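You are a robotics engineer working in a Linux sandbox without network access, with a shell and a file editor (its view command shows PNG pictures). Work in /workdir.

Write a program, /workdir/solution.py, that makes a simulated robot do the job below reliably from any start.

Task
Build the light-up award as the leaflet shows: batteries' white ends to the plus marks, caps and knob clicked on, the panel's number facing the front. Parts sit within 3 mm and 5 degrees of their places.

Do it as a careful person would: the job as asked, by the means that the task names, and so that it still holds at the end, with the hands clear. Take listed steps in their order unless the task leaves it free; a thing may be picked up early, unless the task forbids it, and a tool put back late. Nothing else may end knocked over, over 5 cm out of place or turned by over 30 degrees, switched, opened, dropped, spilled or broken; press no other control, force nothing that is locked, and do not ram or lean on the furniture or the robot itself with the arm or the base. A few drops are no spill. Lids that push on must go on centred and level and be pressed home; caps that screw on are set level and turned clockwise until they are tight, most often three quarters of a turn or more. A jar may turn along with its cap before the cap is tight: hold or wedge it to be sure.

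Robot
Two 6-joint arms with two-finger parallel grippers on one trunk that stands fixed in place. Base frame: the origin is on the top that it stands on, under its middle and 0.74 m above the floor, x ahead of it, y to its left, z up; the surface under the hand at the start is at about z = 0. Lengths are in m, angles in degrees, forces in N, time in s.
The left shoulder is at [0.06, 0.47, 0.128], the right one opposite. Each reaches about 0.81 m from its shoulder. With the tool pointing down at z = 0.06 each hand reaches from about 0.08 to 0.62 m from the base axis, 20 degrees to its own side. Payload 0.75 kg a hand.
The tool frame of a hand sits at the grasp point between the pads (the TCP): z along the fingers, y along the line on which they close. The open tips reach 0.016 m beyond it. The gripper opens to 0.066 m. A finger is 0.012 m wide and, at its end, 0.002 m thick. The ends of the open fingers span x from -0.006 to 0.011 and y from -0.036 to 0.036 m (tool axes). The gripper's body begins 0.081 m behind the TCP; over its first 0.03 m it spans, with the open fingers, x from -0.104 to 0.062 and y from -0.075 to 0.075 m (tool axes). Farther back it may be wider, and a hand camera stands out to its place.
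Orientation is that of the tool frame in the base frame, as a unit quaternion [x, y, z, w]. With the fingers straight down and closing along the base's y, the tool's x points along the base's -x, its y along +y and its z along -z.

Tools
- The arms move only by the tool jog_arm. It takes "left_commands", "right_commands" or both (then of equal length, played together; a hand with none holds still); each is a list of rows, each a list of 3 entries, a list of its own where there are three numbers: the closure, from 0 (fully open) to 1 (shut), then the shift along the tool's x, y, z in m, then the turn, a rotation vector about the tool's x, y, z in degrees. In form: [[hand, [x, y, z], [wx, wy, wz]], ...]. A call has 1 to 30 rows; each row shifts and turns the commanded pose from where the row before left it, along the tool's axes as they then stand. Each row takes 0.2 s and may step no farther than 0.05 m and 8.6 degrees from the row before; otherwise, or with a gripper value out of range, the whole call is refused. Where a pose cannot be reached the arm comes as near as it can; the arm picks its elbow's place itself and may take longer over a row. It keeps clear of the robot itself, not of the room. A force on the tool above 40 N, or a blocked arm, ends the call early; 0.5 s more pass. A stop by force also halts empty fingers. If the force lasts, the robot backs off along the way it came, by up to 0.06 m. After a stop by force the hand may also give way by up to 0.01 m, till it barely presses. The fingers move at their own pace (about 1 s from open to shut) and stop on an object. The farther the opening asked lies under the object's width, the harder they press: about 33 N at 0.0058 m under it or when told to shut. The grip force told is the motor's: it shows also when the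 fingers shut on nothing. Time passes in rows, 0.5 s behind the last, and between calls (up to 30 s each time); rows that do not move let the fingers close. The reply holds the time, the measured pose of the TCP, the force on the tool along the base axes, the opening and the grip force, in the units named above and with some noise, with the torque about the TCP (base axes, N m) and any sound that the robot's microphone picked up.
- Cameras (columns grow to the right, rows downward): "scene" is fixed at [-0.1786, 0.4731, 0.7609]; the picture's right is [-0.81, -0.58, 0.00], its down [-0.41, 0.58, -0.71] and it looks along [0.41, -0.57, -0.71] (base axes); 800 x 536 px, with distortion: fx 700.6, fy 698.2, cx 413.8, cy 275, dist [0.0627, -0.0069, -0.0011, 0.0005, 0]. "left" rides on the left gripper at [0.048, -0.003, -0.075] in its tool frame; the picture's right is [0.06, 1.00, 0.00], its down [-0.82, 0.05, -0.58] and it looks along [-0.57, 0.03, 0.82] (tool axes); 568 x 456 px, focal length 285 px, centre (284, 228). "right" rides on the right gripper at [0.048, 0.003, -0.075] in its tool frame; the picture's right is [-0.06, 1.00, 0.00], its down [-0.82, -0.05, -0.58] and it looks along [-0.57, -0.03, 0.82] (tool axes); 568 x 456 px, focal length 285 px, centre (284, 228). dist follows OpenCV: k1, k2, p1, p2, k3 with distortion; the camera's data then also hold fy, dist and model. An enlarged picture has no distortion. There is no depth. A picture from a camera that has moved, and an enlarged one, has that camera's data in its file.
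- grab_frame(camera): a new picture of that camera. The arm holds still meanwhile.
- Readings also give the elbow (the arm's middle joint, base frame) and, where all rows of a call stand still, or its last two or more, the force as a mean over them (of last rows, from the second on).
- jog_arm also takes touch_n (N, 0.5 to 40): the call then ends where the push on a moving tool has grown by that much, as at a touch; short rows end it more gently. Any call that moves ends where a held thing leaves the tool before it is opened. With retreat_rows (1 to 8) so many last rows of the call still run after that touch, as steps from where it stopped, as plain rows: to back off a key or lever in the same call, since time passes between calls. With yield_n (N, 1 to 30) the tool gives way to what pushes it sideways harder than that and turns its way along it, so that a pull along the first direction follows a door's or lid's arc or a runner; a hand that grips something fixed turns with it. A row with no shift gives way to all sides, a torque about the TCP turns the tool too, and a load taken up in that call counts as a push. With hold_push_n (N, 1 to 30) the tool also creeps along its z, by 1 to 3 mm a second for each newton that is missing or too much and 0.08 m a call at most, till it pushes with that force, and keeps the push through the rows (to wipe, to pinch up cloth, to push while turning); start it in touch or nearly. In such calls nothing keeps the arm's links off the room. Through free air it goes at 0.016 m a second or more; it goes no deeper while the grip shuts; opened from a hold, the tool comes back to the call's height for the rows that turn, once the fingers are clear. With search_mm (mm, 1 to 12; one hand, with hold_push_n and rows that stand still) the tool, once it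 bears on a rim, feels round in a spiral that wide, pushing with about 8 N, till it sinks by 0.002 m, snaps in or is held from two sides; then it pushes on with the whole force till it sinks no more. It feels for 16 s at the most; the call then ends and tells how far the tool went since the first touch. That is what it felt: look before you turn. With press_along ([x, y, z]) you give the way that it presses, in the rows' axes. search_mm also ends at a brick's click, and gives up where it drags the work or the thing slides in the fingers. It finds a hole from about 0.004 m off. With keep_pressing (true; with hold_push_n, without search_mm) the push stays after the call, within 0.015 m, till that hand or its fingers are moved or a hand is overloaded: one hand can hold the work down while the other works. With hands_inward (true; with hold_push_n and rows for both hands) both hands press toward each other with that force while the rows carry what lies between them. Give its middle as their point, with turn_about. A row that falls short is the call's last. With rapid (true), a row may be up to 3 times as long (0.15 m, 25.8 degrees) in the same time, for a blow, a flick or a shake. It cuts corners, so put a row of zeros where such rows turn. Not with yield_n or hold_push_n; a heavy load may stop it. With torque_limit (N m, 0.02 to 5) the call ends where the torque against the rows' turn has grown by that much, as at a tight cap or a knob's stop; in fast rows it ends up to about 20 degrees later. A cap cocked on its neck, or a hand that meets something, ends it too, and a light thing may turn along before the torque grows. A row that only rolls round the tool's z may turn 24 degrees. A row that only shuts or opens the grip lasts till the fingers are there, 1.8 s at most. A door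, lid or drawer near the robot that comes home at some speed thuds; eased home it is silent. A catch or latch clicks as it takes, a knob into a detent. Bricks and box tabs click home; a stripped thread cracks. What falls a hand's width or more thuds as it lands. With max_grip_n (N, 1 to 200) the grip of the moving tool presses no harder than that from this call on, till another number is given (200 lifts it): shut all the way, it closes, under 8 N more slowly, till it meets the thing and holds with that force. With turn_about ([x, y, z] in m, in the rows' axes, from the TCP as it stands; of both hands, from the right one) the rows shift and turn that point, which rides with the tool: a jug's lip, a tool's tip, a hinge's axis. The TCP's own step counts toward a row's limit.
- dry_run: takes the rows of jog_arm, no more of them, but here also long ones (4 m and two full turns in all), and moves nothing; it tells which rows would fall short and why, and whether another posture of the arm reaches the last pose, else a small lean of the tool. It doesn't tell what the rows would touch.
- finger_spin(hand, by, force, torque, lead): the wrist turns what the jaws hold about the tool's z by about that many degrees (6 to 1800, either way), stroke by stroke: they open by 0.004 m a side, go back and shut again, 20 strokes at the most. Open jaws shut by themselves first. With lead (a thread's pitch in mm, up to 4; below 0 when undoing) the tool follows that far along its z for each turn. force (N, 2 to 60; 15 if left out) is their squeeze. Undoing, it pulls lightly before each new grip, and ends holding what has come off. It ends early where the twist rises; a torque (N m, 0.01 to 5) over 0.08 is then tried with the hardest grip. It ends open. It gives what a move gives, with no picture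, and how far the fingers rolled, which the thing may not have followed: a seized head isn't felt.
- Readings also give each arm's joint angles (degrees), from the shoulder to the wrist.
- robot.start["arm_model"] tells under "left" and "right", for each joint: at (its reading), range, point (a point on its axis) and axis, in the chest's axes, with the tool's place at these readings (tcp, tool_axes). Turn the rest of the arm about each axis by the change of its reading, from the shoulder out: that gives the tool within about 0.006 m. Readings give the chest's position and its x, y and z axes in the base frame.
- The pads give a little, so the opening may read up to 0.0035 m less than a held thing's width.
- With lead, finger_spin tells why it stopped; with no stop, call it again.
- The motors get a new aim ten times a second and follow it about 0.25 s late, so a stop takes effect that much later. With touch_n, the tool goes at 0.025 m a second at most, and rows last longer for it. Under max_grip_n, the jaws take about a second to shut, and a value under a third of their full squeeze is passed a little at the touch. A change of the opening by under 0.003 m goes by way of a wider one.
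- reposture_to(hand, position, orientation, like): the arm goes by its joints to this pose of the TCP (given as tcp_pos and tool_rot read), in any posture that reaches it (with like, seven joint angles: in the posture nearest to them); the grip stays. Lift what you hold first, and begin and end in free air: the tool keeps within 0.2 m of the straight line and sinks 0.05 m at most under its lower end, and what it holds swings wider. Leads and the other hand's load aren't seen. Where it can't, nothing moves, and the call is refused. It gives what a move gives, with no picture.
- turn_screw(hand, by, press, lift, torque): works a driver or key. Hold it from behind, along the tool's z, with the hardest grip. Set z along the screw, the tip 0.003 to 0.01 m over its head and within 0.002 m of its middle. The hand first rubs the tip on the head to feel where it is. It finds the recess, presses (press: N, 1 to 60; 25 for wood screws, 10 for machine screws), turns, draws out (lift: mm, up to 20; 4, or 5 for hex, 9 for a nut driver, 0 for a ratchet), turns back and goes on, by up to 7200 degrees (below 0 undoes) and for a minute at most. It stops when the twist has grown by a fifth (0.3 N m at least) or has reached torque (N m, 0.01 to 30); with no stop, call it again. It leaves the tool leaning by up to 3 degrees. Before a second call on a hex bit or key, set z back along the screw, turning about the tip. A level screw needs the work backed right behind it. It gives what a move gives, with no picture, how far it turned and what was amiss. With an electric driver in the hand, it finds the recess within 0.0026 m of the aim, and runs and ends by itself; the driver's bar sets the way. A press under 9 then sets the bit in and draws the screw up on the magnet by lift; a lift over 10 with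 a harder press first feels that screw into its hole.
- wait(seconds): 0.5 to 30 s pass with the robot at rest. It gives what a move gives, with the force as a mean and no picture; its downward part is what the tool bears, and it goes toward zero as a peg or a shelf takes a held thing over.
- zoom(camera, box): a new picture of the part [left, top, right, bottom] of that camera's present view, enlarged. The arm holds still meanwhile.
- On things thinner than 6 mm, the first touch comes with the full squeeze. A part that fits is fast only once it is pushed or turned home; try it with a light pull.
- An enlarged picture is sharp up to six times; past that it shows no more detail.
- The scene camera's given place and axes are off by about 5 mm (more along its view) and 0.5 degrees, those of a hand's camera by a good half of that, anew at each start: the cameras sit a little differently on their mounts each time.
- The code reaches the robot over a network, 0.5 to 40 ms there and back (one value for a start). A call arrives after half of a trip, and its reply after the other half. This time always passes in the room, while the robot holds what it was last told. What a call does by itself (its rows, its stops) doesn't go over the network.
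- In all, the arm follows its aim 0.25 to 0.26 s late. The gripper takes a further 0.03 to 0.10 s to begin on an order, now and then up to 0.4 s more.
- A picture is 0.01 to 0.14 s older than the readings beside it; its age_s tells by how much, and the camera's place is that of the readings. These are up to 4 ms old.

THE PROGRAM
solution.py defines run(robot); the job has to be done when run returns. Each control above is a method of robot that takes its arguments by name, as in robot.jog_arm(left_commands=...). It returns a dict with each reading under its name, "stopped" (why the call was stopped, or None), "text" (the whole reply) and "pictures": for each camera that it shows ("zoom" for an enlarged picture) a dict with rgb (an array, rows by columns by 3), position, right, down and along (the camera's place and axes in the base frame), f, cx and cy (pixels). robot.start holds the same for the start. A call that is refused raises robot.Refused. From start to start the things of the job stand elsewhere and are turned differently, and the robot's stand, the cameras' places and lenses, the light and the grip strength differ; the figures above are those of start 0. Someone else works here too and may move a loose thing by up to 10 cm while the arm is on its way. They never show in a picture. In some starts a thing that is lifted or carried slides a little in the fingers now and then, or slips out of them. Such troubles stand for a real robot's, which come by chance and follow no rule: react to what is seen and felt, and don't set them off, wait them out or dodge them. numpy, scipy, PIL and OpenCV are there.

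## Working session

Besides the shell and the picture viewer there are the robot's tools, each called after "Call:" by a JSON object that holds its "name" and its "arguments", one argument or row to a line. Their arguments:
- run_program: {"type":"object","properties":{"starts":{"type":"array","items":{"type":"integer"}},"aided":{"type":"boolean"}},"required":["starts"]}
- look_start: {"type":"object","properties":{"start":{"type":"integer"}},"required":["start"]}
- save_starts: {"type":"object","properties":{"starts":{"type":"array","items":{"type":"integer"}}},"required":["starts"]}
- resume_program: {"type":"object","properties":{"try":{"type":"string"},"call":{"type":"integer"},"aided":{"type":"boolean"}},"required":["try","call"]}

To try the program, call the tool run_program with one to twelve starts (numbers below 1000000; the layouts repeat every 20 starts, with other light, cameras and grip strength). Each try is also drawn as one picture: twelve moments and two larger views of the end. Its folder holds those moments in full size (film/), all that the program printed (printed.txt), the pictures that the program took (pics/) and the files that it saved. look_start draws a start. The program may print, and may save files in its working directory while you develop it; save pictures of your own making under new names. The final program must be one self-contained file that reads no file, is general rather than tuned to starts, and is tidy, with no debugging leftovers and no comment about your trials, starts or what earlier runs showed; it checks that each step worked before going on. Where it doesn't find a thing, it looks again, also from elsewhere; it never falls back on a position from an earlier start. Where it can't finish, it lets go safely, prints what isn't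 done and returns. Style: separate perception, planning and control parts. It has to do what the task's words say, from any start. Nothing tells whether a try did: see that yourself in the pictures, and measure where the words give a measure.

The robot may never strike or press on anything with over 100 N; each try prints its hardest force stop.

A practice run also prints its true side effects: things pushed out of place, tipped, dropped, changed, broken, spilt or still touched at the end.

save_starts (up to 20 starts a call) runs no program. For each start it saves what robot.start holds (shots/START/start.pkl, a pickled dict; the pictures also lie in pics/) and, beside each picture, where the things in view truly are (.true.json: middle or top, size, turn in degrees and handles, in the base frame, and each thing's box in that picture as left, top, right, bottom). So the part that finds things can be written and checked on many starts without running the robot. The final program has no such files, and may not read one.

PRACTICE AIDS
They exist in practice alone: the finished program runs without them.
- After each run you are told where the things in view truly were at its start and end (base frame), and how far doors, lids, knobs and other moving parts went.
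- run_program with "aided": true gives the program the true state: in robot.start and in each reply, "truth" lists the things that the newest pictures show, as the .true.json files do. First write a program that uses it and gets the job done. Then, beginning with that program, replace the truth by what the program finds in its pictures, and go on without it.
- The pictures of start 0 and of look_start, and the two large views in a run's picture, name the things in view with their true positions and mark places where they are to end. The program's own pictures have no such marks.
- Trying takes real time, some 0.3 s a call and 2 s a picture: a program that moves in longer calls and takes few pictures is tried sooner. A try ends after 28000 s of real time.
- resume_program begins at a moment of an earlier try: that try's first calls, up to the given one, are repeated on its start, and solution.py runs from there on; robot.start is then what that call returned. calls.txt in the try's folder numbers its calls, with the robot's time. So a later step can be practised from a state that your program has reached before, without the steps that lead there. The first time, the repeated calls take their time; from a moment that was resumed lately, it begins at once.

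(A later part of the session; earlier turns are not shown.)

```bash
cd /workdir/dev && sed -n 1291,1740p ../solution.py
```

```text
        apart = np.maximum(self.low - points.max(axis=0), points.min(axis=0) - self.high).max(axis=1) - radius
        for index in np.argsort(apart):
            if apart[index] >= least:
                break
            planes = self.planes[index]
            gap = (points @ planes[:, :3].T + planes[:, 3]).max(axis=1).min() - radius
            least = min(least, max(gap, apart[index]))
        return least


class Mover:
    """An arm among obstacles, with its jaws at some opening and perhaps a load (points in the tool's frame)."""

    def __init__(self, arm, obstacles, opening, load=None):
        self.arm, self.obstacles, self.load = arm, obstacles, load
        self.fingers = [skin + [0, side * opening / 2, 0] for side, skin in FINGER_SKINS.items()]

    def clearance(self, joints, enough=HORIZON):
        points, _, tool = self.arm.chain(joints)
        least = self.obstacles.gap(np.linspace(points[2], points[3], 6), 0.055, enough)
        least = self.obstacles.gap(apply(tool, HAND_SKIN), 0.005, least)
        for skin in self.fingers + ([] if self.load is None else [self.load]):
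            least = self.obstacles.gap(apply(tool, skin), 0.0, least)
        return least

    def headroom(self, joints, enough=HORIZON):
        """The clearance, also from whatever may lie about on the table."""
        riding = np.vstack(self.fingers + ([] if self.load is None else [self.load]))
        return self.clearance(joints, min(enough, apply(self.arm.tool(joints), riding)[:, 2].min() - STRAY_TOP))

    def exits(self, joints):
        """Ways up from a posture into free air: straight up, back along the fingers, by the shoulder, or aslant."""
        tool, needed = self.arm.tool(joints), min(self.clearance(joints), 0.008) - 0.002
        lever = np.linalg.norm(tool[:2, 3] - self.arm.shoulder[:2])
        styles = (lambda rise: self.arm.reach(raised(tool, rise), -3 * DEG),
                  lambda rise: self.arm.reach(tool @ pose([0, 0, -rise]), -3 * DEG),
                  lambda rise: joints - np.eye(6)[1] * rise / max(lever, 0.3),
                  lambda rise: self.arm.reach(shifted(tool, [0.4 * rise, 0, rise]), -3 * DEG),
                  lambda rise: self.arm.reach(shifted(tool, [-0.4 * rise, 0, rise]), -3 * DEG))
        found = [[joints]] if self.headroom(joints) >= TRAVEL_CLEARANCE else []
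        for style in styles:
            path = [joints]
            for count in range(1, 17):
                after = style(count * 0.015)
                if after is None or np.abs(after - path[-1]).max() > 25 * DEG:
                    break
                if self.clearance(after, needed) < needed:
                    break
                path = path + [after]
                if count in (1, 2, 3, 5, 7, 10, 13, 16) and self.headroom(after) >= TRAVEL_CLEARANCE:
                    found.append(path)
        return found

    def crossing(self, first, last, needed):
        """The joints turned evenly from one posture to another, or None if that comes too near to something."""
        reach = np.array([0.6, 0.6, 0.5, 0.25, 0.25, 0.15])
        count = math.ceil(max(np.linalg.norm((last - first) * reach) / 0.025, 1))
        path = list(np.linspace(first, last, count + 1)[1:])
        middle_first = sorted(range(count - 1), key=lambda index: abs(index - count / 2))
        return path if all(self.headroom(path[index], needed) >= needed for index in middle_first) else None

    def route(self, start, goal):
        """Legs of a path that keeps clear of everything, each a list of postures; None if there is none."""
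        needed = min(self.headroom(start), self.headroom(goal), TRAVEL_CLEARANCE)
        near = np.abs(goal - start).max() < 12 * DEG
        direct = self.crossing(start, goal, 0.8 * needed if near and needed > 0 else TRAVEL_CLEARANCE)
        if direct:
            return [direct]
        pairs = sorted(itertools.product(self.exits(start), self.exits(goal)),
                       key=lambda pair: len(pair[0]) + len(pair[1]))
        for out, back in pairs:
            across = self.crossing(out[-1], back[-1], TRAVEL_CLEARANCE)
            if across:
                return [leg for leg in (out[1:], across, back[-2::-1]) if leg]
        return None


def straight_path(arm, start, goal, step=0.01):
    """Postures that take the tool straight to a goal, or None if one is out of reach."""
    first = arm.tool(start)
    between = step_between(first, goal)
    count = math.ceil(max(np.linalg.norm(between[:3]) / step, np.linalg.norm(between[3:]) / (4 * DEG), 1))
    path = [arm.reach(blend(first, goal, share), -4 * DEG) for share in np.arange(1, count + 1) / count]
    return None if any(joints is None for joints in path) else path


CLEAR_RAY = unit([-0.2, 0, 1])      # in the tool's axes: the middle of what a hand's camera sees above the fingertips


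def looking_at(arm, target, ray, yaw, distance):
    """The tool pose from which the hand's camera sees a target along a ray, with the picture turned by a yaw."""
    plumb = rot_z(yaw) @ DOWN
    rotation = turn_onto(plumb @ CLEAR_RAY, ray) @ plumb
    return pose(target - unit(ray) * distance - rotation @ arm.mount[:3, 3], rotation)


def survey_poses(arm):
    """High poses from which a hand's camera sees its half of the table."""
    side = np.sign(arm.shoulder[1])
    rows = ((0.13, 0.15), (0.27, 0.2), (0.41, 0.26), (0.56, 0.29))      # x of what is looked at, and of the camera
    poses = []
    for y, order in ((0.38, 1), (0.17, -1)):
        for x, eye_x in rows[::order]:
            ray = np.array([x - eye_x, 0, -0.37])
            poses.append(looking_at(arm, np.array([x, side * y, 0]), ray, 0.0, np.linalg.norm(ray)))
    return poses


def varied_poses(arm, target, chance):
    """A long, varied series of poses that show a target from well above it."""
    for _ in range(3000):
        ray = np.r_[chance.uniform(-0.8, 0.8, 2), -1]
        tool = looking_at(arm, target, ray, chance.uniform(-100, 100) * DEG, chance.uniform(0.22, 0.32))
        if tool[2, 3] > 0.185 and arm.reach(tool, 3 * DEG) is not None:
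            yield tool


def vantage_poses(mover, target, azimuths, dips, distances):
    """Free poses from which a hand's camera sees a target; the earlier angles and distances are preferred."""
    options = itertools.product(enumerate(azimuths), enumerate(dips), enumerate(distances))
    for option in sorted(options, key=lambda option: sum(rank for rank, _ in option)):
        azimuth, dip, distance = (value for _, value in option)
        for yaw in range(0, 360, 30):
            tool = looking_at(mover.arm, target, rot_z(azimuth) @ rot_y(dip) @ X_AXIS, yaw * DEG, distance)
            joints = mover.arm.reach(tool, 3 * DEG)
            if joints is not None and mover.headroom(joints) > TRAVEL_CLEARANCE:
                yield tool


# ======================================================================================================================
# Planning: which hand takes a part, and how
# ======================================================================================================================

HOVER = 0.04                    # the height above a grasp from which the hand looks at a part
SIGHTING_HEIGHT = 0.025         # the height above a seat's rim from which a held part is measured against it
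DETOUR_COST = 2.0

# Start and goal are poses of the part; a handling that is not final ends at a stop on the board.
Handling = collections.namedtuple('Handling', 'arm grip start goal cost final', defaults=[False])


def rolled(tool):
    """Whether one finger stands above the other."""
    return abs(tool[2, 1]) > 0.7


def strain(mover, tool):
    """How awkward it is to come down to a tool pose, and to get away from it; infinite where it cannot be done."""
    way = [raised(tool, height) for height in (0, 4 * MM, HOVER / 2, HOVER + 0.01)]
    way += [tool @ pose([0, 0, -HOVER - 0.01])] * int(rolled(tool))
    postures = [mover.arm.reach(stage, 2 * DEG) for stage in way]
    if any(joints is None for joints in postures) or mover.clearance(postures[0], 1 * MM) < 1 * MM:
        return math.inf
    gap = HORIZON
    for joints in postures[1:]:
        gap = mover.clearance(joints, gap)
    return (3.5 * MM / max(gap, 1e-6)) ** 4 + (6 * DEG / min(mover.arm.leeway(joints) for joints in postures)) ** 2


def easiest(mover, places, tool):
    """The least strain with which the tool can take a pose on a part at one of some places, and that place."""
    return min(((strain(mover, place @ tool), place) for place in places), key=lambda option: option[0],
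               default=(math.inf, None))


def plan_handling(arms, obstacles, grips, starts, goals, bound=20.0):
    """The easiest way to bring a part from one of some poses to one of some others in one go, or None.
    The arms come each with a surcharge for using it."""
    best = None
    for grip, arm in itertools.product(grips, arms):
        cost = grip.cost + arms[arm]
        if cost >= bound:
            continue
        taking, start = easiest(Mover(arm, obstacles, grip.taking), starts, grip.closing)
        if cost + taking < bound:
            leaving, goal = easiest(Mover(arm, obstacles, grip.leaving), goals, grip.holding)
            if cost + taking + leaving < bound:
                bound = cost + taking + leaving
                best = Handling(arm, grip, start, goal, bound)
    return best


def free_spots(bench, thing, count):
    """Frames on the board, at various yaws, where a thing could lie with room around it; near to the base first."""
    around = Obstacles(bench.solids(but=[thing]), above=BOARD_TOP + 1 * MM)
    grid = sorted(itertools.product((-105, -55, 0, 55, 105), range(-300, 301, 50)), key=lambda spot: math.hypot(*spot))
    centres = [bench.base.place @ at(*spot) for spot in grid]
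    roomy = [centre for centre in centres if around.gap(raised(centre, 3 * MM)[None, :3, 3]) > 0.03]
    spots = [centre @ yaw for centre in roomy for yaw in ANY_YAW[::3]]
    skins = [apply(spot @ thing.kind.rests[0], thing.kind.skin) for spot in spots]
    return [spot for spot, skin in zip(spots, skins)
            if around.gap(skin) > 0.015 and bench.ground(skin[:, :2]).all()][:count]


def plan_toppling(arms, bench, thing):
    """A handling that takes a fallen part and sets it down elsewhere, rolled past its tipping point."""
    kind, solids = thing.kind, bench.solids(but=[thing])
    spots = [spot for spot in free_spots(bench, thing, 160) if np.linalg.norm((spot - thing.place)[:2, 3]) > 0.04]
    fall = max(kind.falls, key=lambda fall: fall.rest[2, :3] @ thing.place[2, :3])
    starts = [thing.place @ twin for twin in kind.twins]
    poses = [raised(tipped, 4 * MM - apply(tipped, kind.skin)[:, 2].min()) for tipped in fall.tipped]
    handlings = (plan_handling(arms, obstacles, fall.grips, starts, [spot @ tipped for spot in spots], bound=30.0)
                 for obstacles in (Obstacles(solids, [(TRUNK, AS_IT_IS)]), Obstacles(solids)) for tipped in poses)
    return next(filter(None, handlings), None)


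def plan_way(arms, bench, thing, seat):
    """The first handling on a part's easiest way to a seat, or None."""
    kind, obstacles = thing.kind, Obstacles(bench.solids(but=[thing]))
    if kind.falls and fallen(thing.place):
        return plan_toppling(arms, bench, thing)

    def between(start, goal, bound):
        return plan_handling(arms, obstacles, kind.grips, [start @ twin for twin in kind.twins],
                             [goal @ twin for twin in kind.twins], bound)

    direct = between(thing.place, seat, 20.0)
    best, bound = (direct._replace(final=True), direct.cost) if direct else (None, 20.0)
    for spot in free_spots(bench, thing, 80) if kind is not PANEL else ():
        stop = spot @ kind.rests[0]
        onward = between(stop, seat, min(bound - DETOUR_COST - 1, 3 + max(arms.values())))
        first = onward and between(thing.place, stop, bound - DETOUR_COST - onward.cost)
        if first:
            best = first._replace(cost=first.cost + onward.cost + DETOUR_COST)
            bound = best.cost - 0.2
    return best


# ======================================================================================================================
# Control: one soft arm with its gripper and camera
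# ======================================================================================================================

class Setback(Exception):
    """A step did not go as planned; the job looks again and repeats it."""


def tolerance(shift, tilt, frame=AS_IT_IS):
    """Scales a pose error to shares of so many millimetres along a frame's axes, and so many degrees about them."""
    limits = np.r_[np.broadcast_to(shift, 3) * MM, np.broadcast_to(tilt, 3) * DEG]
    return np.kron(np.eye(2), frame[:3, :3].T) / limits[:, None]


class Hand:
    """Moves an arm in true poses: it keeps track of the command and of the joints' friction."""

    PLAY = np.array([0.3, 2.1, 0.7, 0.4, 0.55, 0.4]) * DEG          # a turning joint trails its command by half of this
    SLACK = np.array([0.1, 0.8, 0.2, 0.12, 0.16, 0.12]) * DEG       # half of what a command surely has to make up
    SCATTER = np.array([0.04, 0.13, 0.1, 0.1, 0.12, 0.12]) * DEG    # a nudged joint sticks and slips by about this
    DROOP = np.array([0, 0.3, 0.2, 0, 0, 0]) * DEG
    STIFFNESS = np.array([90, 430, 400, 80, 73, 20])                # N m / rad
    SHOULDER_FRICTION = 1.7                                         # N m, as it shows in the force reading
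    FINE_JOINTS = (0, 3, 4, 5)                                      # shoulder and elbow move in larger jerks
    TOUCH = 4.0                                                     # N
    ENTERED = 2.5 * MM                                              # a part so far below a rim is surely past it

    def __init__(self, robot, side):
        self.robot, self.side = robot, side
        self.arm = Arm(side, robot.start)
        self.partner, self.snaps = None, 0
        self.take(robot.start)
        self.command, self.way, self.lost = self.reading.copy(), np.zeros(6), False
        self.closure = 0.0
        self.lens = View.of(robot.start['pictures'][side])
        self.given_mount = inverse(self.arm.tool(self.reading)) @ self.lens.camera
        self.arm.mount = self.given_mount.copy()
        self.held, self.hold = None, None       # the thing in the fingers, and its pose in the tool's frame
        self.grip, self.taken_at = None, None   # how it was taken, and where the tool then stood

    # ---- readings

    def take(self, reply):
        """Keeps a reply's readings; joints and pose, each rounded, together give finer joint angles."""
        tool = pose(reply[f'{self.side}_tcp_pos'], Rotation.from_quat(reply[f'{self.side}_tool_rot']).as_matrix())
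        self.reading = self.arm.refined(self.arm.from_reading(reply[f'{self.side}_joint angles']), tool,
                                        looseness(0.07 * MM, 0.05 * DEG))
        self.width = reply[f'{self.side}_width']
        self.force = np.array(reply.get(f'{self.side}_mean force', reply[f'{self.side}_force']))

    @property
    def joints(self):
        return self.reading + self.arm.offsets

    @property
    def tool(self):
        return self.arm.tool(self.joints)

    @property
    def bearing(self):
        """The force with which the tool bears down on something, beyond what the shoulder's friction explains."""
        lever = self.arm.rates(self.joints)[:3, 1]
        return (-lever @ self.force - self.SHOULDER_FRICTION) / max(abs(lever[2]), 0.1)

    def body(self):
        points, _, tool = self.arm.chain(self.joints)
        links = [(LINK, pose(start, turn_onto(Z_AXIS, end - start))) for start, end in (points[1:3], points[2:4])]
        return [(HAND, tool)] + fingers_at(tool, self.width) + links

    def load(self):
        return [(self.held.kind.shape, self.tool @ self.hold)] if self.held else []

    # ---- pictures

    def look(self, box=None):
        if box is None:
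            picture = self.robot.grab_frame(camera=self.side)['pictures'][self.side]
        else:
            picture = self.robot.zoom(camera=self.side, box=box)['pictures']['zoom']
        self.reading = self.arm.refined(self.reading, camera_pose(picture) @ inverse(self.given_mount),
                                        looseness(0.01 * MM, 0.005 * DEG))
        return HandView(picture, self.arm, self.reading, self.width)

    def look_at(self, points, margin):
        """A picture of some points and a margin around them, enlarged as far as they allow."""
        self.lens.camera, size = self.tool @ self.arm.mount, self.lens.size
        pixels, border = self.lens.project(points), margin / self.lens.pixel_size(points.mean(axis=0))
        low, high = np.clip([pixels.min(axis=0) - border, pixels.max(axis=0) + border], 0, size)
        share = max(((high - low) / size).max(), 1 / 6)
        if share > 0.85:
            return self.look()
        corner = np.clip((low + high - share * size) / 2, 0, (1 - share) * size)
        return self.look([int(value) for value in (*corner, *(corner + share * size))])

    def share_seen(self, tool, points, screens):
        """How many of some points the camera would show from a tool pose."""
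        self.lens.camera = tool @ self.arm.mount
        hidden = self.lens.hidden(points, fingers_at(tool, self.width) + screens)
        return (self.lens.frames(self.lens.project(points), 12) & ~hidden).mean()

    # ---- moves

    def send(self, commands, rest=1, **options):
        """Plays a list of commanded postures as rows, then so many rows that stand still."""
        rows, tool = [], self.arm.tool(self.command)
        for joints in commands:
            goal = self.arm.tool(joints)
            step = step_between(tool, goal)
            count = math.ceil(max(np.linalg.norm(step[:3]) / 0.045, np.linalg.norm(step[3:]) / (8.4 * DEG), 1e-6))
            for part in [blend(tool, goal, (index + 1) / count) for index in range(count)]:
                step = step_between(tool, part)
                rows.append([self.closure, step[:3].tolist(), (step[3:] / DEG).tolist()])
                tool = part
            self.command = joints
        rows += [[self.closure, [0, 0, 0], [0, 0, 0]]] * rest
        for first in range(0, len(rows), 30):
            reply = self.robot.jog_arm(**{f'{self.side}_commands': rows[first:first + 30]}, **options)
            self.take(reply)
            self.partner.take(reply)        # an arm that stands still creeps toward its command
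            self.snaps += any(sound in str(reply.get('heard')) for sound in ('snap', 'click'))
            trouble = reply['stopped'] or next((text for name, text in reply.items() if 'out of reach' in name), None)
            if trouble:
                self.command, self.way, self.lost = self.reading.copy(), np.zeros(6), True
            if trouble and commands:
                raise Setback(f'the {self.side} arm stopped: {trouble}')

    def follow(self, *legs):
        """Runs along lists of postures, pausing between them, each joint commanded ahead by what friction takes."""
        commands, before = [], self.joints
        for leg in legs:
            for joints in leg:
                self.way = np.where(np.abs(joints - before) > 0.05 * DEG, np.sign(joints - before), self.way)
                commands.append(joints - self.arm.offsets - self.DROOP + 0.45 * self.way * self.PLAY)
                before = joints
            commands.append(commands[-1])
        self.send(commands)
        if self.bearing < 2:
            self.command = self.command + (0.9 if self.lost else 0.2) * (self.joints - before)
            self.lost = False

    def slide(self, goal):
        path = straight_path(self.arm, self.joints, goal)
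        if path is None:
            raise Setback(f'the {self.side} arm cannot reach its goal')
        self.follow(path)

    def rise(self, height):
        self.slide(raised(self.tool, height))

    def nudge(self, change):
        """Turns joints by small amounts. One that turns back is first taken through most of its friction; the others,
        but for the shoulder, have the strain taken off, so that their friction holds them where they are."""
        way = np.where(np.abs(change) > 0.01 * DEG, np.sign(change), self.way * np.eye(6)[1])
        slack, self.way = (way - self.way) * self.SLACK, way
        self.send([self.command + change + slack], rest=2)

    def miss(self, goal, point, height=0.0):
        """How far a point on the tool is from standing a height above its place in a goal, and how each joint changes
        that. Above is meant along the shoulder's arc, so that the shoulder alone can bring it down on the goal."""
        rates, up = self.arm.rates(self.joints, point), np.eye(6)[2]
        slant = np.eye(6) - np.outer(rates[:, 1] / rates[2, 1] - up, up)
        return slant @ difference(self.tool, goal, point) + up * height, slant @ rates

    def height_over(self, goal, point):
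        return -difference(self.tool, goal, point)[2]

    def correct(self, goal, point, scale, height=0.0, joints=range(6)):
        """Nudges as few of some joints as will do to bring the miss down."""
        error, rates = (scale @ value for value in self.miss(goal, point, height))
        sets = [np.isin(range(6), chosen) for count in range(1, 7) for chosen in itertools.combinations(joints, count)]
        changes = [np.linalg.lstsq(rates * used, error, rcond=1e-6)[0] * used for used in sets]
        left = [np.sum((error - rates @ change) ** 2) + 0.5 * np.sum((rates * self.SCATTER * used) ** 2)
                for used, change in zip(sets, changes)]
        least = min(self.arm.leeway(self.joints), -4 * DEG)
        barred = [self.arm.leeway(self.joints + change) < least for change in changes]
        self.nudge(changes[np.lexsort([left, barred])[0]])

    def home_in(self, goal, point, scale, height=0.0, joints=range(6)):
        for _ in range(3):
            if np.linalg.norm(scale @ self.miss(goal, point, height)[0]) > 1 and self.bearing < self.TOUCH:
                self.correct(goal, point, scale, height, joints)

    def aim(self, goal, point, scale, height):
        """Goes to a height above a goal, and corrects what it misses it by."""
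        self.slide(raised(goal, height + 1 * MM))
        self.home_in(goal, point, scale, height)

    def sink(self, left):
        """Lowers the tool by the shoulder alone, by a safe share of the way that is left."""
        step = np.clip(0.6 * left, 1.5 * MM, 4 * MM) if self.bearing < 1.5 else 1 * MM
        self.nudge(np.eye(6)[1] * step / -self.arm.rates(self.joints)[2, 1])

    def sink_to(self, goal, point, height):
        """Sinks until the tool is no higher than that above a goal, or is held up; gives the height that it reached."""
        for _ in range(15):
            if self.height_over(goal, point) > height and self.bearing < self.TOUCH:
                self.sink(self.height_over(goal, point) - height)
        return self.height_over(goal, point)

    def feel_in(self, goal, point, play, rounds=50):
        """Brings a held part into the opening that it meets at a goal. It sinks while it is lined up, is aimed anew
        while it is not, and never bears hard on the rim. False if it stays out."""
        for count in range(rounds):
            height = self.height_over(goal, point)
            if height < -self.ENTERED:
                return True
            allowed = 0.6 + 0.5 * count / rounds + max(height / self.ENTERED - 1, 0)
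            if height < -0.6 * self.ENTERED or np.linalg.norm(play @ self.miss(goal, point)[0]) < allowed:
                if self.bearing > 1.4 * self.TOUCH:
                    break
                self.sink(height + self.ENTERED)
            elif self.bearing > self.TOUCH:
                self.ease_off()
            else:
                self.correct(goal, point, play, joints=self.FINE_JOINTS)
        return False

    def drift(self, shift):
        """Shifts the command as it is; friction makes the tool fall short of that, but never overshoot it."""
        self.send([self.command + np.linalg.solve(self.arm.rates(self.joints), np.r_[shift, 0, 0, 0])], rest=2)

    def bear_down(self, force, floor):
```

```bash
cd /workdir/dev && sed -n 1741,2160p ../solution.py
```

```text
        """Moves the tool straight down, though not below a floor, until it bears with a force, or with a light one once
        something has snapped."""
        snaps = self.snaps
        for _ in range(40):
            if self.snaps > snaps:
                force = min(force, 2 * self.TOUCH)
            if self.bearing >= force or self.tool[2, 3] < floor:
                break
            if self.bearing < self.TOUCH:
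                self.drift(-3 * MM * Z_AXIS)
            else:
                self.bear_more(min(force + 2 - self.bearing, 8))

    def bear_more(self, force):
        self.send([self.command - self.arm.rates(self.joints)[2] * force / self.STIFFNESS], rest=2)

    def ease_off(self):
        for _ in range(3):
            if self.bearing > self.TOUCH:
                self.bear_more(-self.bearing)

    def push_down(self, force, floor):
        """Bears down and eases off again; True if something has snapped."""
        snaps = self.snaps
        self.bear_down(force, floor)
        self.ease_off()
        return self.snaps > snaps

    # ---- the gripper

    def open_to(self, width):
        self.held = None
        self.closure = float(np.clip(1 - width / FULL_OPENING, 0, 1))
        self.send([], rest=2)

    def shut(self):
        self.closure = 1.0
        self.send([], rest=3)

    def still_holds(self):
        self.send([], rest=3)
        return self.width > 3 * MM


# ======================================================================================================================
# Control: both arms at the table, getting about and looking around
# ======================================================================================================================

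class Crew:
    """The two hands: one works while the other waits to the side, or watches."""

    def __init__(self, robot, bench):
        self.bench = bench
        left, right = self.hands = [Hand(robot, side) for side in ('left', 'right')]
        left.partner, right.partner = right, left
        self.arms = [hand.arm for hand in self.hands]

    def nearest_first(self, point):
        return sorted(self.hands, key=lambda hand: np.linalg.norm(hand.arm.shoulder - point))

    def mover(self, hand, shunned=()):
        other = hand.partner
        obstacles = Obstacles(self.bench.solids(but=[hand.held, other.held]), [*other.body(), *other.load(), *shunned])
        return Mover(hand.arm, obstacles, hand.width, apply(hand.hold, hand.held.kind.skin) if hand.held else None)

    def try_going(self, hand, tool):
        goal = hand.arm.reach(tool, -2 * DEG)
        legs = goal is not None and self.mover(hand).route(hand.joints, goal)
        if legs:
            hand.follow(*legs)
        return bool(legs)

    def go(self, hand, tool):
        if not self.try_going(hand, tool):
            self.park(hand.partner)
            self.park(hand)
            if not self.try_going(hand, tool):
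                raise Setback(f'the {hand.side} arm finds no free way')

    def park(self, hand):
        place = pose([0.27, hand.arm.shoulder[1], 0.28], DOWN)
        if np.linalg.norm(difference(hand.tool, place)[:3]) > 0.04:
            self.try_going(hand, place)

    def tour(self, hand, tools, count=99):
        """Pictures from up to so many of some poses."""
        self.park(hand.partner)
        if not self.try_going(hand, raised(hand.tool, 0.03 if hand.tool[2, 3] < 0.1 else 0)):
            self.park(hand)
        hand.open_to(FULL_OPENING)
        return list(itertools.islice((hand.look() for tool in tools if self.try_going(hand, tool)), count))

    def view_from(self, hand, points, screens, *angles, shunned=()):
        """Takes a hand to a vantage from which nothing screens some points; False if there is none."""
        poses = vantage_poses(self.mover(hand, shunned), (points.min(axis=0) + points.max(axis=0)) / 2, *angles)
        clear = (tool for tool in poses if hand.share_seen(tool, points, screens) > 0.9)
        return any(self.try_going(hand, tool) for tool in itertools.islice(clear, 8))


class Scout:
    """Calibrates the arms and finds the things."""

    LED_GLOW = 0.015
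    BAR_RESTS = (AS_IT_IS, BAR_ON_ITS_SIDE, HALF_TURN @ BAR_ON_ITS_SIDE, BAR_UPSIDE_DOWN)       # the likeliest first

    def __init__(self, crew):
        self.crew, self.bench = crew, crew.bench
        self.chance = np.random.default_rng(0)

    def survey(self):
        for hand in self.crew.hands:
            self.crew.park(hand)
        tours = [self.crew.tour(hand, survey_poses(hand.arm)) for hand in self.crew.hands]
        for hand, views in zip(self.crew.hands, tours):
            self.bench.casts[hand.side] = colour_cast(views)
        calibration = self.calibrate_roughly(tours)
        views = tours[0] + tours[1]
        self.place_fixtures(views)
        for hand in self.crew.hands[::-1]:
            for count in (2, 5, 3, 3):
                if calibration.count(hand.arm) < 6 or count in (2, 5):
                    for view in self.look_over(hand, self.bench.base.place[:3, 3], count):
                        calibration.sight(view, calibration.base)
                        views.append(view)
                    calibration.solve()
        self.bench.base.place = calibration.base
        self.place_fixtures(views)
        self.place_parts(self.bench.parts, Chart(self.bench, views))

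    def look_over(self, hand, target, count):
        return self.crew.tour(hand, varied_poses(hand.arm, target, self.chance), count)

    def calibrate_roughly(self, tours):
        for _ in range(3):
            fits = [Chart(self.bench, views).find(BASE_KIND) for views in tours]
            if any(fits):
                break
            for hand, views in zip(self.crew.hands, tours):
                views += self.look_over(hand, self.chance.uniform([0.2, -0.15, 0], [0.4, 0.15, 0]), 4)
        else:
            raise Setback('the base is not to be seen')
        best = max(filter(None, fits), key=lambda fit: fit.support * fit.sought)
        calibration = Calibration(self.crew.arms, best.place)
        for fit, views in zip(fits, tours):
            calibration.fingers[views[0].arm] = sight_fingers(views)
            for view in views:
                calibration.sight(view, (fit or best).place)
        calibration.solve()
        self.bench.base.place = calibration.base
        return calibration

    def place_fixtures(self, views):
        for view in views:
            view.repose()
        self.bench.leaflet.place = None
        for thing in (self.bench.leaflet, *self.bench.of_kind(PANEL)):
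            self.place(thing, Chart(self.bench, views))

    def place(self, thing, chart):
        if thing.kind is PANEL:         # it is clear, and is found by its stand
            thing.place = self.bench.base.place @ at(*STAND_SPOT)
            fit = chart.confirm(STAND, thing.place)
        else:
            taken = [other for other in self.bench.of_kind(thing.kind) if other is not thing and other.sure]
            fit = chart.find(ROD if thing.kind is BAR else thing.kind, taken)
            if fit:
                thing.place = self.bench.grounded(thing.kind, fit.place)
        thing.sure = fit is not None

    def place_parts(self, parts, chart):
        for thing in parts:
            self.place(thing, chart)
        for thing in parts:
            if thing.kind is BAR and thing.sure:
                self.find_leds(thing, chart.best_views(ROD, thing.place, 5))

    def search(self, thing):
        """Looks for a part around where it was last seen, then all over the table."""
        if thing.place is not None:
            last = thing.place[:3, 3]
            views = self.look_over(self.crew.nearest_first(last)[0], last, 4)
            self.place_parts([thing], Chart(self.bench, views, (last[:2] - 0.2, last[:2] + 0.2), least_merit=0.18))
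        if not thing.sure:
            self.review()
        if not thing.sure:
            raise Setback(f'the {thing.kind.name} is not to be seen')

    def review(self):
        """Looks all over the table again, from a little elsewhere, and finds all loose parts anew."""
        views = []
        for hand in self.crew.hands:
            aside = self.chance.uniform([-0.03, -0.04, 0], [0.03, 0.04, 0.03])
            views += self.crew.tour(hand, [shifted(tool, aside) for tool in survey_poses(hand.arm)])
        loose = [thing for thing in self.bench.parts if thing.seat is None]
        for thing in loose:
            thing.sure = False
        self.place_parts(loose, Chart(self.bench, views))

    def find_leds(self, bar, views):
        """Finds out which way up the bar lies: by the face that shows its LEDs, or else by those that show none."""
        glows, bar.sure = np.full(len(self.BAR_RESTS), math.nan), False
        for view in itertools.chain(views, self.looks_around(bar)):
            fit = measure([view], ROD.shape, bar.place, 12 * MM, looseness([0.01, 0.01, 0.0005], 1 * DEG))
            if fit.support > 0.45:
                glows = np.fmax(glows, [led_glow(view, fit.place @ rest) for rest in self.BAR_RESTS])
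            if (glows > self.LED_GLOW).any():
                break
        likeliest = np.where(np.isnan(glows), 0.7 * self.LED_GLOW, glows).argmax()
        bar.place, bar.sure = bar.place @ self.BAR_RESTS[likeliest], True

    def looks_around(self, bar):
        """Close pictures of the bar's top and of both its sides, as far as a hand can get them."""
        points, across = apply(bar.place, BAR.skin), heading(bar.place[:3, 0])
        for side, dips in ((0, (45, 55, 35)), (180, (45, 55, 35)), (90, (80, 70))):
            azimuths = across + (side + np.array([0, -20, 20, -35, 35])) * DEG
            for hand in self.crew.nearest_first(bar.place[:3, 3]):
                self.crew.park(hand.partner)
                if self.crew.view_from(hand, points, self.bench.placed(but=[bar]), azimuths, np.array(dips) * DEG,
                                       (0.2, 0.27)):
                    yield hand.look_at(points, 0.025)
                    break


# ======================================================================================================================
# Perception at work: measuring a part in the fingers, and its seat
# ======================================================================================================================

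def weigh_up(hand, screens=()):
    """Measures how the held part sits between the fingers, where it may have slid or turned."""
    shape, place = hand.load()[0]
    axes = np.kron(np.eye(2), hand.hold[:3, :3])
    best = None
    for reach, swings in ((4, (0,)), (12, (0, -6, 6, -14, 14, -24, 24))):
        view = hand.look_at(apply(place, shape.corners()), (reach + 2) * MM)
        trust = axes.T @ looseness(np.array([reach / 2, 1, reach / 2]) * MM, np.array([1, reach, 1]) * DEG) @ axes
        fit = measure([view], shape, view.tool @ hand.hold, reach * MM, trust, screens,
                      turns=np.outer(swings, view.tool[:3, 1]))
        if best is None or fit.support > best[0] + 0.05:
            best = fit.support, inverse(view.tool) @ fit.place
        if best[0] > 0.78:
            break
    if best[0] < 0.5:
        raise Setback(f'the {hand.held.kind.name} does not sit in the fingers as it should')
    hand.hold = best[1]


class Gauge:
    """Measures a held part and its seat with the holding hand's own camera, so that the arm's errors drop out."""

    def __init__(self, crew, hand, kind, seat):
        self.crew, self.bench, self.hand, self.kind = crew, crew.bench, hand, kind
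        self.base = self.bench.base.place       # as this hand's readings have it
        self.seat = self.aimed = seat           # in the base's frame: as drawn, and as seen

    def entry(self):
        """The tool's pose when the part first meets its seat."""
        return self.base @ raised(self.aimed, self.kind.lead_in) @ inverse(self.hand.hold)

    def lookout(self):
        """The tool's pose for measuring part and seat; a cap or the knob stands back so as not to hide its pin."""
        if self.kind in (CAP, KNOB):
            drawn_back = raised(self.entry() @ at(-12, 0, -20), 8 * MM)
            if self.hand.arm.reach(drawn_back) is not None:
                return drawn_back
        return raised(self.entry(), SIGHTING_HEIGHT)

    def foot(self):
        return apply(self.hand.hold, self.kind.foot)

    def built_in(self, *kinds):
        return [(thing.kind.shape, self.base @ thing.seat) for thing in self.bench.parts
                if thing.seat is not None and thing.kind in kinds]

    def sight_from_above(self):
        weigh_up(self.hand)
        if self.kind is not COVER:      # it hides the base, which was therefore sighted with the empty hand
            self.sight_base()
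        if self.kind in (CAP, KNOB):
            self.sight_pin()

    def sight_from_near(self):
        weigh_up(self.hand, [(BASE, self.base)])
        if self.kind in (BAR, BATTERY):
            self.sight_base()

    def find_base(self, view, reach, trust, blockers):
        """The base's pose by its own edges or, once that is on, by those of the cover."""
        if self.bench.covered:
            shape, offset = COVER.shape, COVER.seats[0]
            screens = self.built_in(CAP, KNOB) + [(pin, self.base) for pin in PIN_SHAPES]
        else:
            shape, offset, screens = BASE, AS_IT_IS, self.built_in(BAR, BATTERY)
        for scale in (1, 2.5):
            fit = measure([view], shape, self.base @ offset, scale * reach, trust / scale ** 2, screens + blockers)
            if fit.support > 0.6:
                break
        if fit.support < 0.45 or fit.sought < 30:
            raise Setback('the base is not where it should be')
        return fit.place @ inverse(offset)

    def sight_base(self):
        view = self.hand.look()
        self.base = self.find_base(view, 6 * MM, looseness(2 * MM, 0.7 * DEG), self.hand.load())
        return view

    def sight_pin(self):
        """Aims at the pin itself: the cover, by which the base was found, has some play around the pins."""
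        pin = min(PIN_SHAPES, key=lambda pin: np.linalg.norm(pin.corners().mean(axis=0) - self.seat[:3, 3]))
        corners = apply(self.base, pin.corners())
        view = self.hand.look_at(corners, 8 * MM)
        fit = measure([view], pin, self.base, 2.5 * MM, looseness(np.array([1, 1, 0.15]) * MM, 0.01 * DEG),
                      self.hand.load())
        if fit.support > 0.6 and view.hidden(corners, self.hand.load()).mean() < 0.3:
            self.aimed = inverse(self.base) @ fit.place @ self.seat

    def find_part(self, view, kind, seat):
        """Where a part is that should be in a seat, both in the base's frame; None unless it is near there."""
        screens = [(BASE, self.base)] if kind in (BAR, BATTERY) else []
        down, up = (measure([view], kind.shape, self.base @ raised(seat, height), 6 * MM, looseness(3 * MM, 3 * DEG),
                            screens) for height in (0, kind.lead_in))
        fit = up if up.support > down.support + 0.05 else down
        return upright(kind, inverse(self.base) @ fit.place) if fit.support > 0.55 else None

    def sight_part(self):
        """Where the part is once it has been let go."""
        return self.find_part(self.hand.look() if self.kind is COVER else self.sight_base(), self.kind, self.aimed)


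class Onlooker(Gauge):
    """The hand that holds the panel sees it only edge-on, so the other hand's camera measures it against the cover.
    The panel's edges are faint, and it takes two vantages to tell its distance."""

    AZIMUTHS = np.array([[60, 52, 67, 45, 74], [108, 101, 115, 122, 130]]) * DEG       # from the front
    DIPS = np.array([28, 21, 36, 45]) * DEG
    DISTANCES = (0.22, 0.26, 0.19, 0.31)

    def __init__(self, *job):
        super().__init__(*job)
        self.watcher = self.hand.partner
        self.vantages = list(heading(self.base[:3, 0]) - np.sign(self.watcher.arm.shoulder[1]) * self.AZIMUTHS)

    def carrier(self):
        """The frame in which the panel is at rest."""
        return self.hand.tool if self.hand.held else self.base

    def outline(self, panel):
        return np.vstack([apply(self.base @ COVER.seats[0], COVER.shape.corners()),
                          apply(panel, PANEL.shape.corners())])

    def take_vantage(self, azimuths):
        lowered = [(shape, raised(place, -self.kind.lead_in - SIGHTING_HEIGHT)) for shape, place in self.hand.body()]
        points = self.outline(self.base @ raised(self.seat, self.kind.lead_in))
        return self.crew.view_from(self.watcher, points, self.bench.screens(), azimuths, self.DIPS, self.DISTANCES,
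                                   shunned=lowered + [(PANEL.shape, self.base @ self.seat)])

    def picture(self, guess):
        """A view of the cover and of the panel near a guessed pose; guess and view are in the carrier's frame."""
        view = self.watcher.look_at(self.outline(self.carrier() @ guess), 0.02)
        seen_base = self.find_base(view, 12 * MM, looseness(8 * MM, 1.5 * DEG), self.hand.body())
        view.camera = self.base @ inverse(seen_base) @ view.camera
        view.riders += [(shape, inverse(view.camera) @ place)
                        for shape, place in self.hand.body() + self.built_in(COVER)]
        view.camera = inverse(self.carrier()) @ view.camera
        return view

    def watch(self, guess, reach):
        """The panel's pose in the carrier's frame, or None unless it is near a guess."""
        self.watcher.open_to(FULL_OPENING)
        views = [self.picture(guess) for azimuths in self.vantages if self.take_vantage(azimuths)]
        self.vantages.reverse()
        if not views:
            raise Setback('the other hand finds no place from which to watch the panel')
        swings = np.outer((0, -3, 3, -7, 7, -12, 12), guess[:3, 0])
        fit = measure(views, PANEL.shape, guess, reach, looseness(reach / 2, 2 * DEG), turns=swings)
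        return fit.place if fit.support > 0.45 else None

    def sight_held(self, reach):
        hold = self.watch(self.hand.hold, reach)
        if hold is None:
            raise Setback('the panel does not sit in the fingers as it should')
        self.hand.hold = hold

    def sight_from_above(self):
        self.sight_held(14 * MM)

    def sight_from_near(self):
        self.sight_held(4 * MM)

    def sight_part(self):
        return self.watch(self.seat, 14 * MM)


# ======================================================================================================================
# The job
# ======================================================================================================================

TROUBLES = (Setback, ValueError, cv2.error)     # the last two: pictures that show too little to compute with
TRIES = 12              # handlings and setbacks for one seat
REPEAT_COST = 1.5       # the surcharge on a hand for each try that it has had at a part, after the first
DITHERS = ((0, 0), (0.7, 0), (-0.7, 0), (0, 0), (0, 0.6), (0, -0.6))    # mm along and across the jaws, by approach


def squared_up(hold, grip):
    """A part's pose in the tool's frame once the jaws have centred it and turned it flat against them."""
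    across = grip.holding[:3, 1]
    rotation = turn_onto(hold[:3, :3] @ across, Y_AXIS) @ hold[:3, :3]
    pinched = apply(grip.holding, FINGERTIPS)
    return pose(apply(hold, pinched) * [1, 0, 1] - rotation @ pinched, rotation)


def sits_in(kind, seat, place):
    """Whether a part at a place is down in a seat, within what the seat's play and the camera's error explain."""
    if place is None:
        return False
    miss = min((difference(seat @ twin, place, kind.middle) for twin in kind.twins), key=lambda miss: abs(miss[5]))
    height = (apply(place, kind.skin)[:, 2] - apply(seat, kind.skin)[:, 2]).max()
    return np.linalg.norm(miss[:2]) < 4.5 * MM and abs(miss[5]) < 10 * DEG and height < 4 * MM


class Builder:
```

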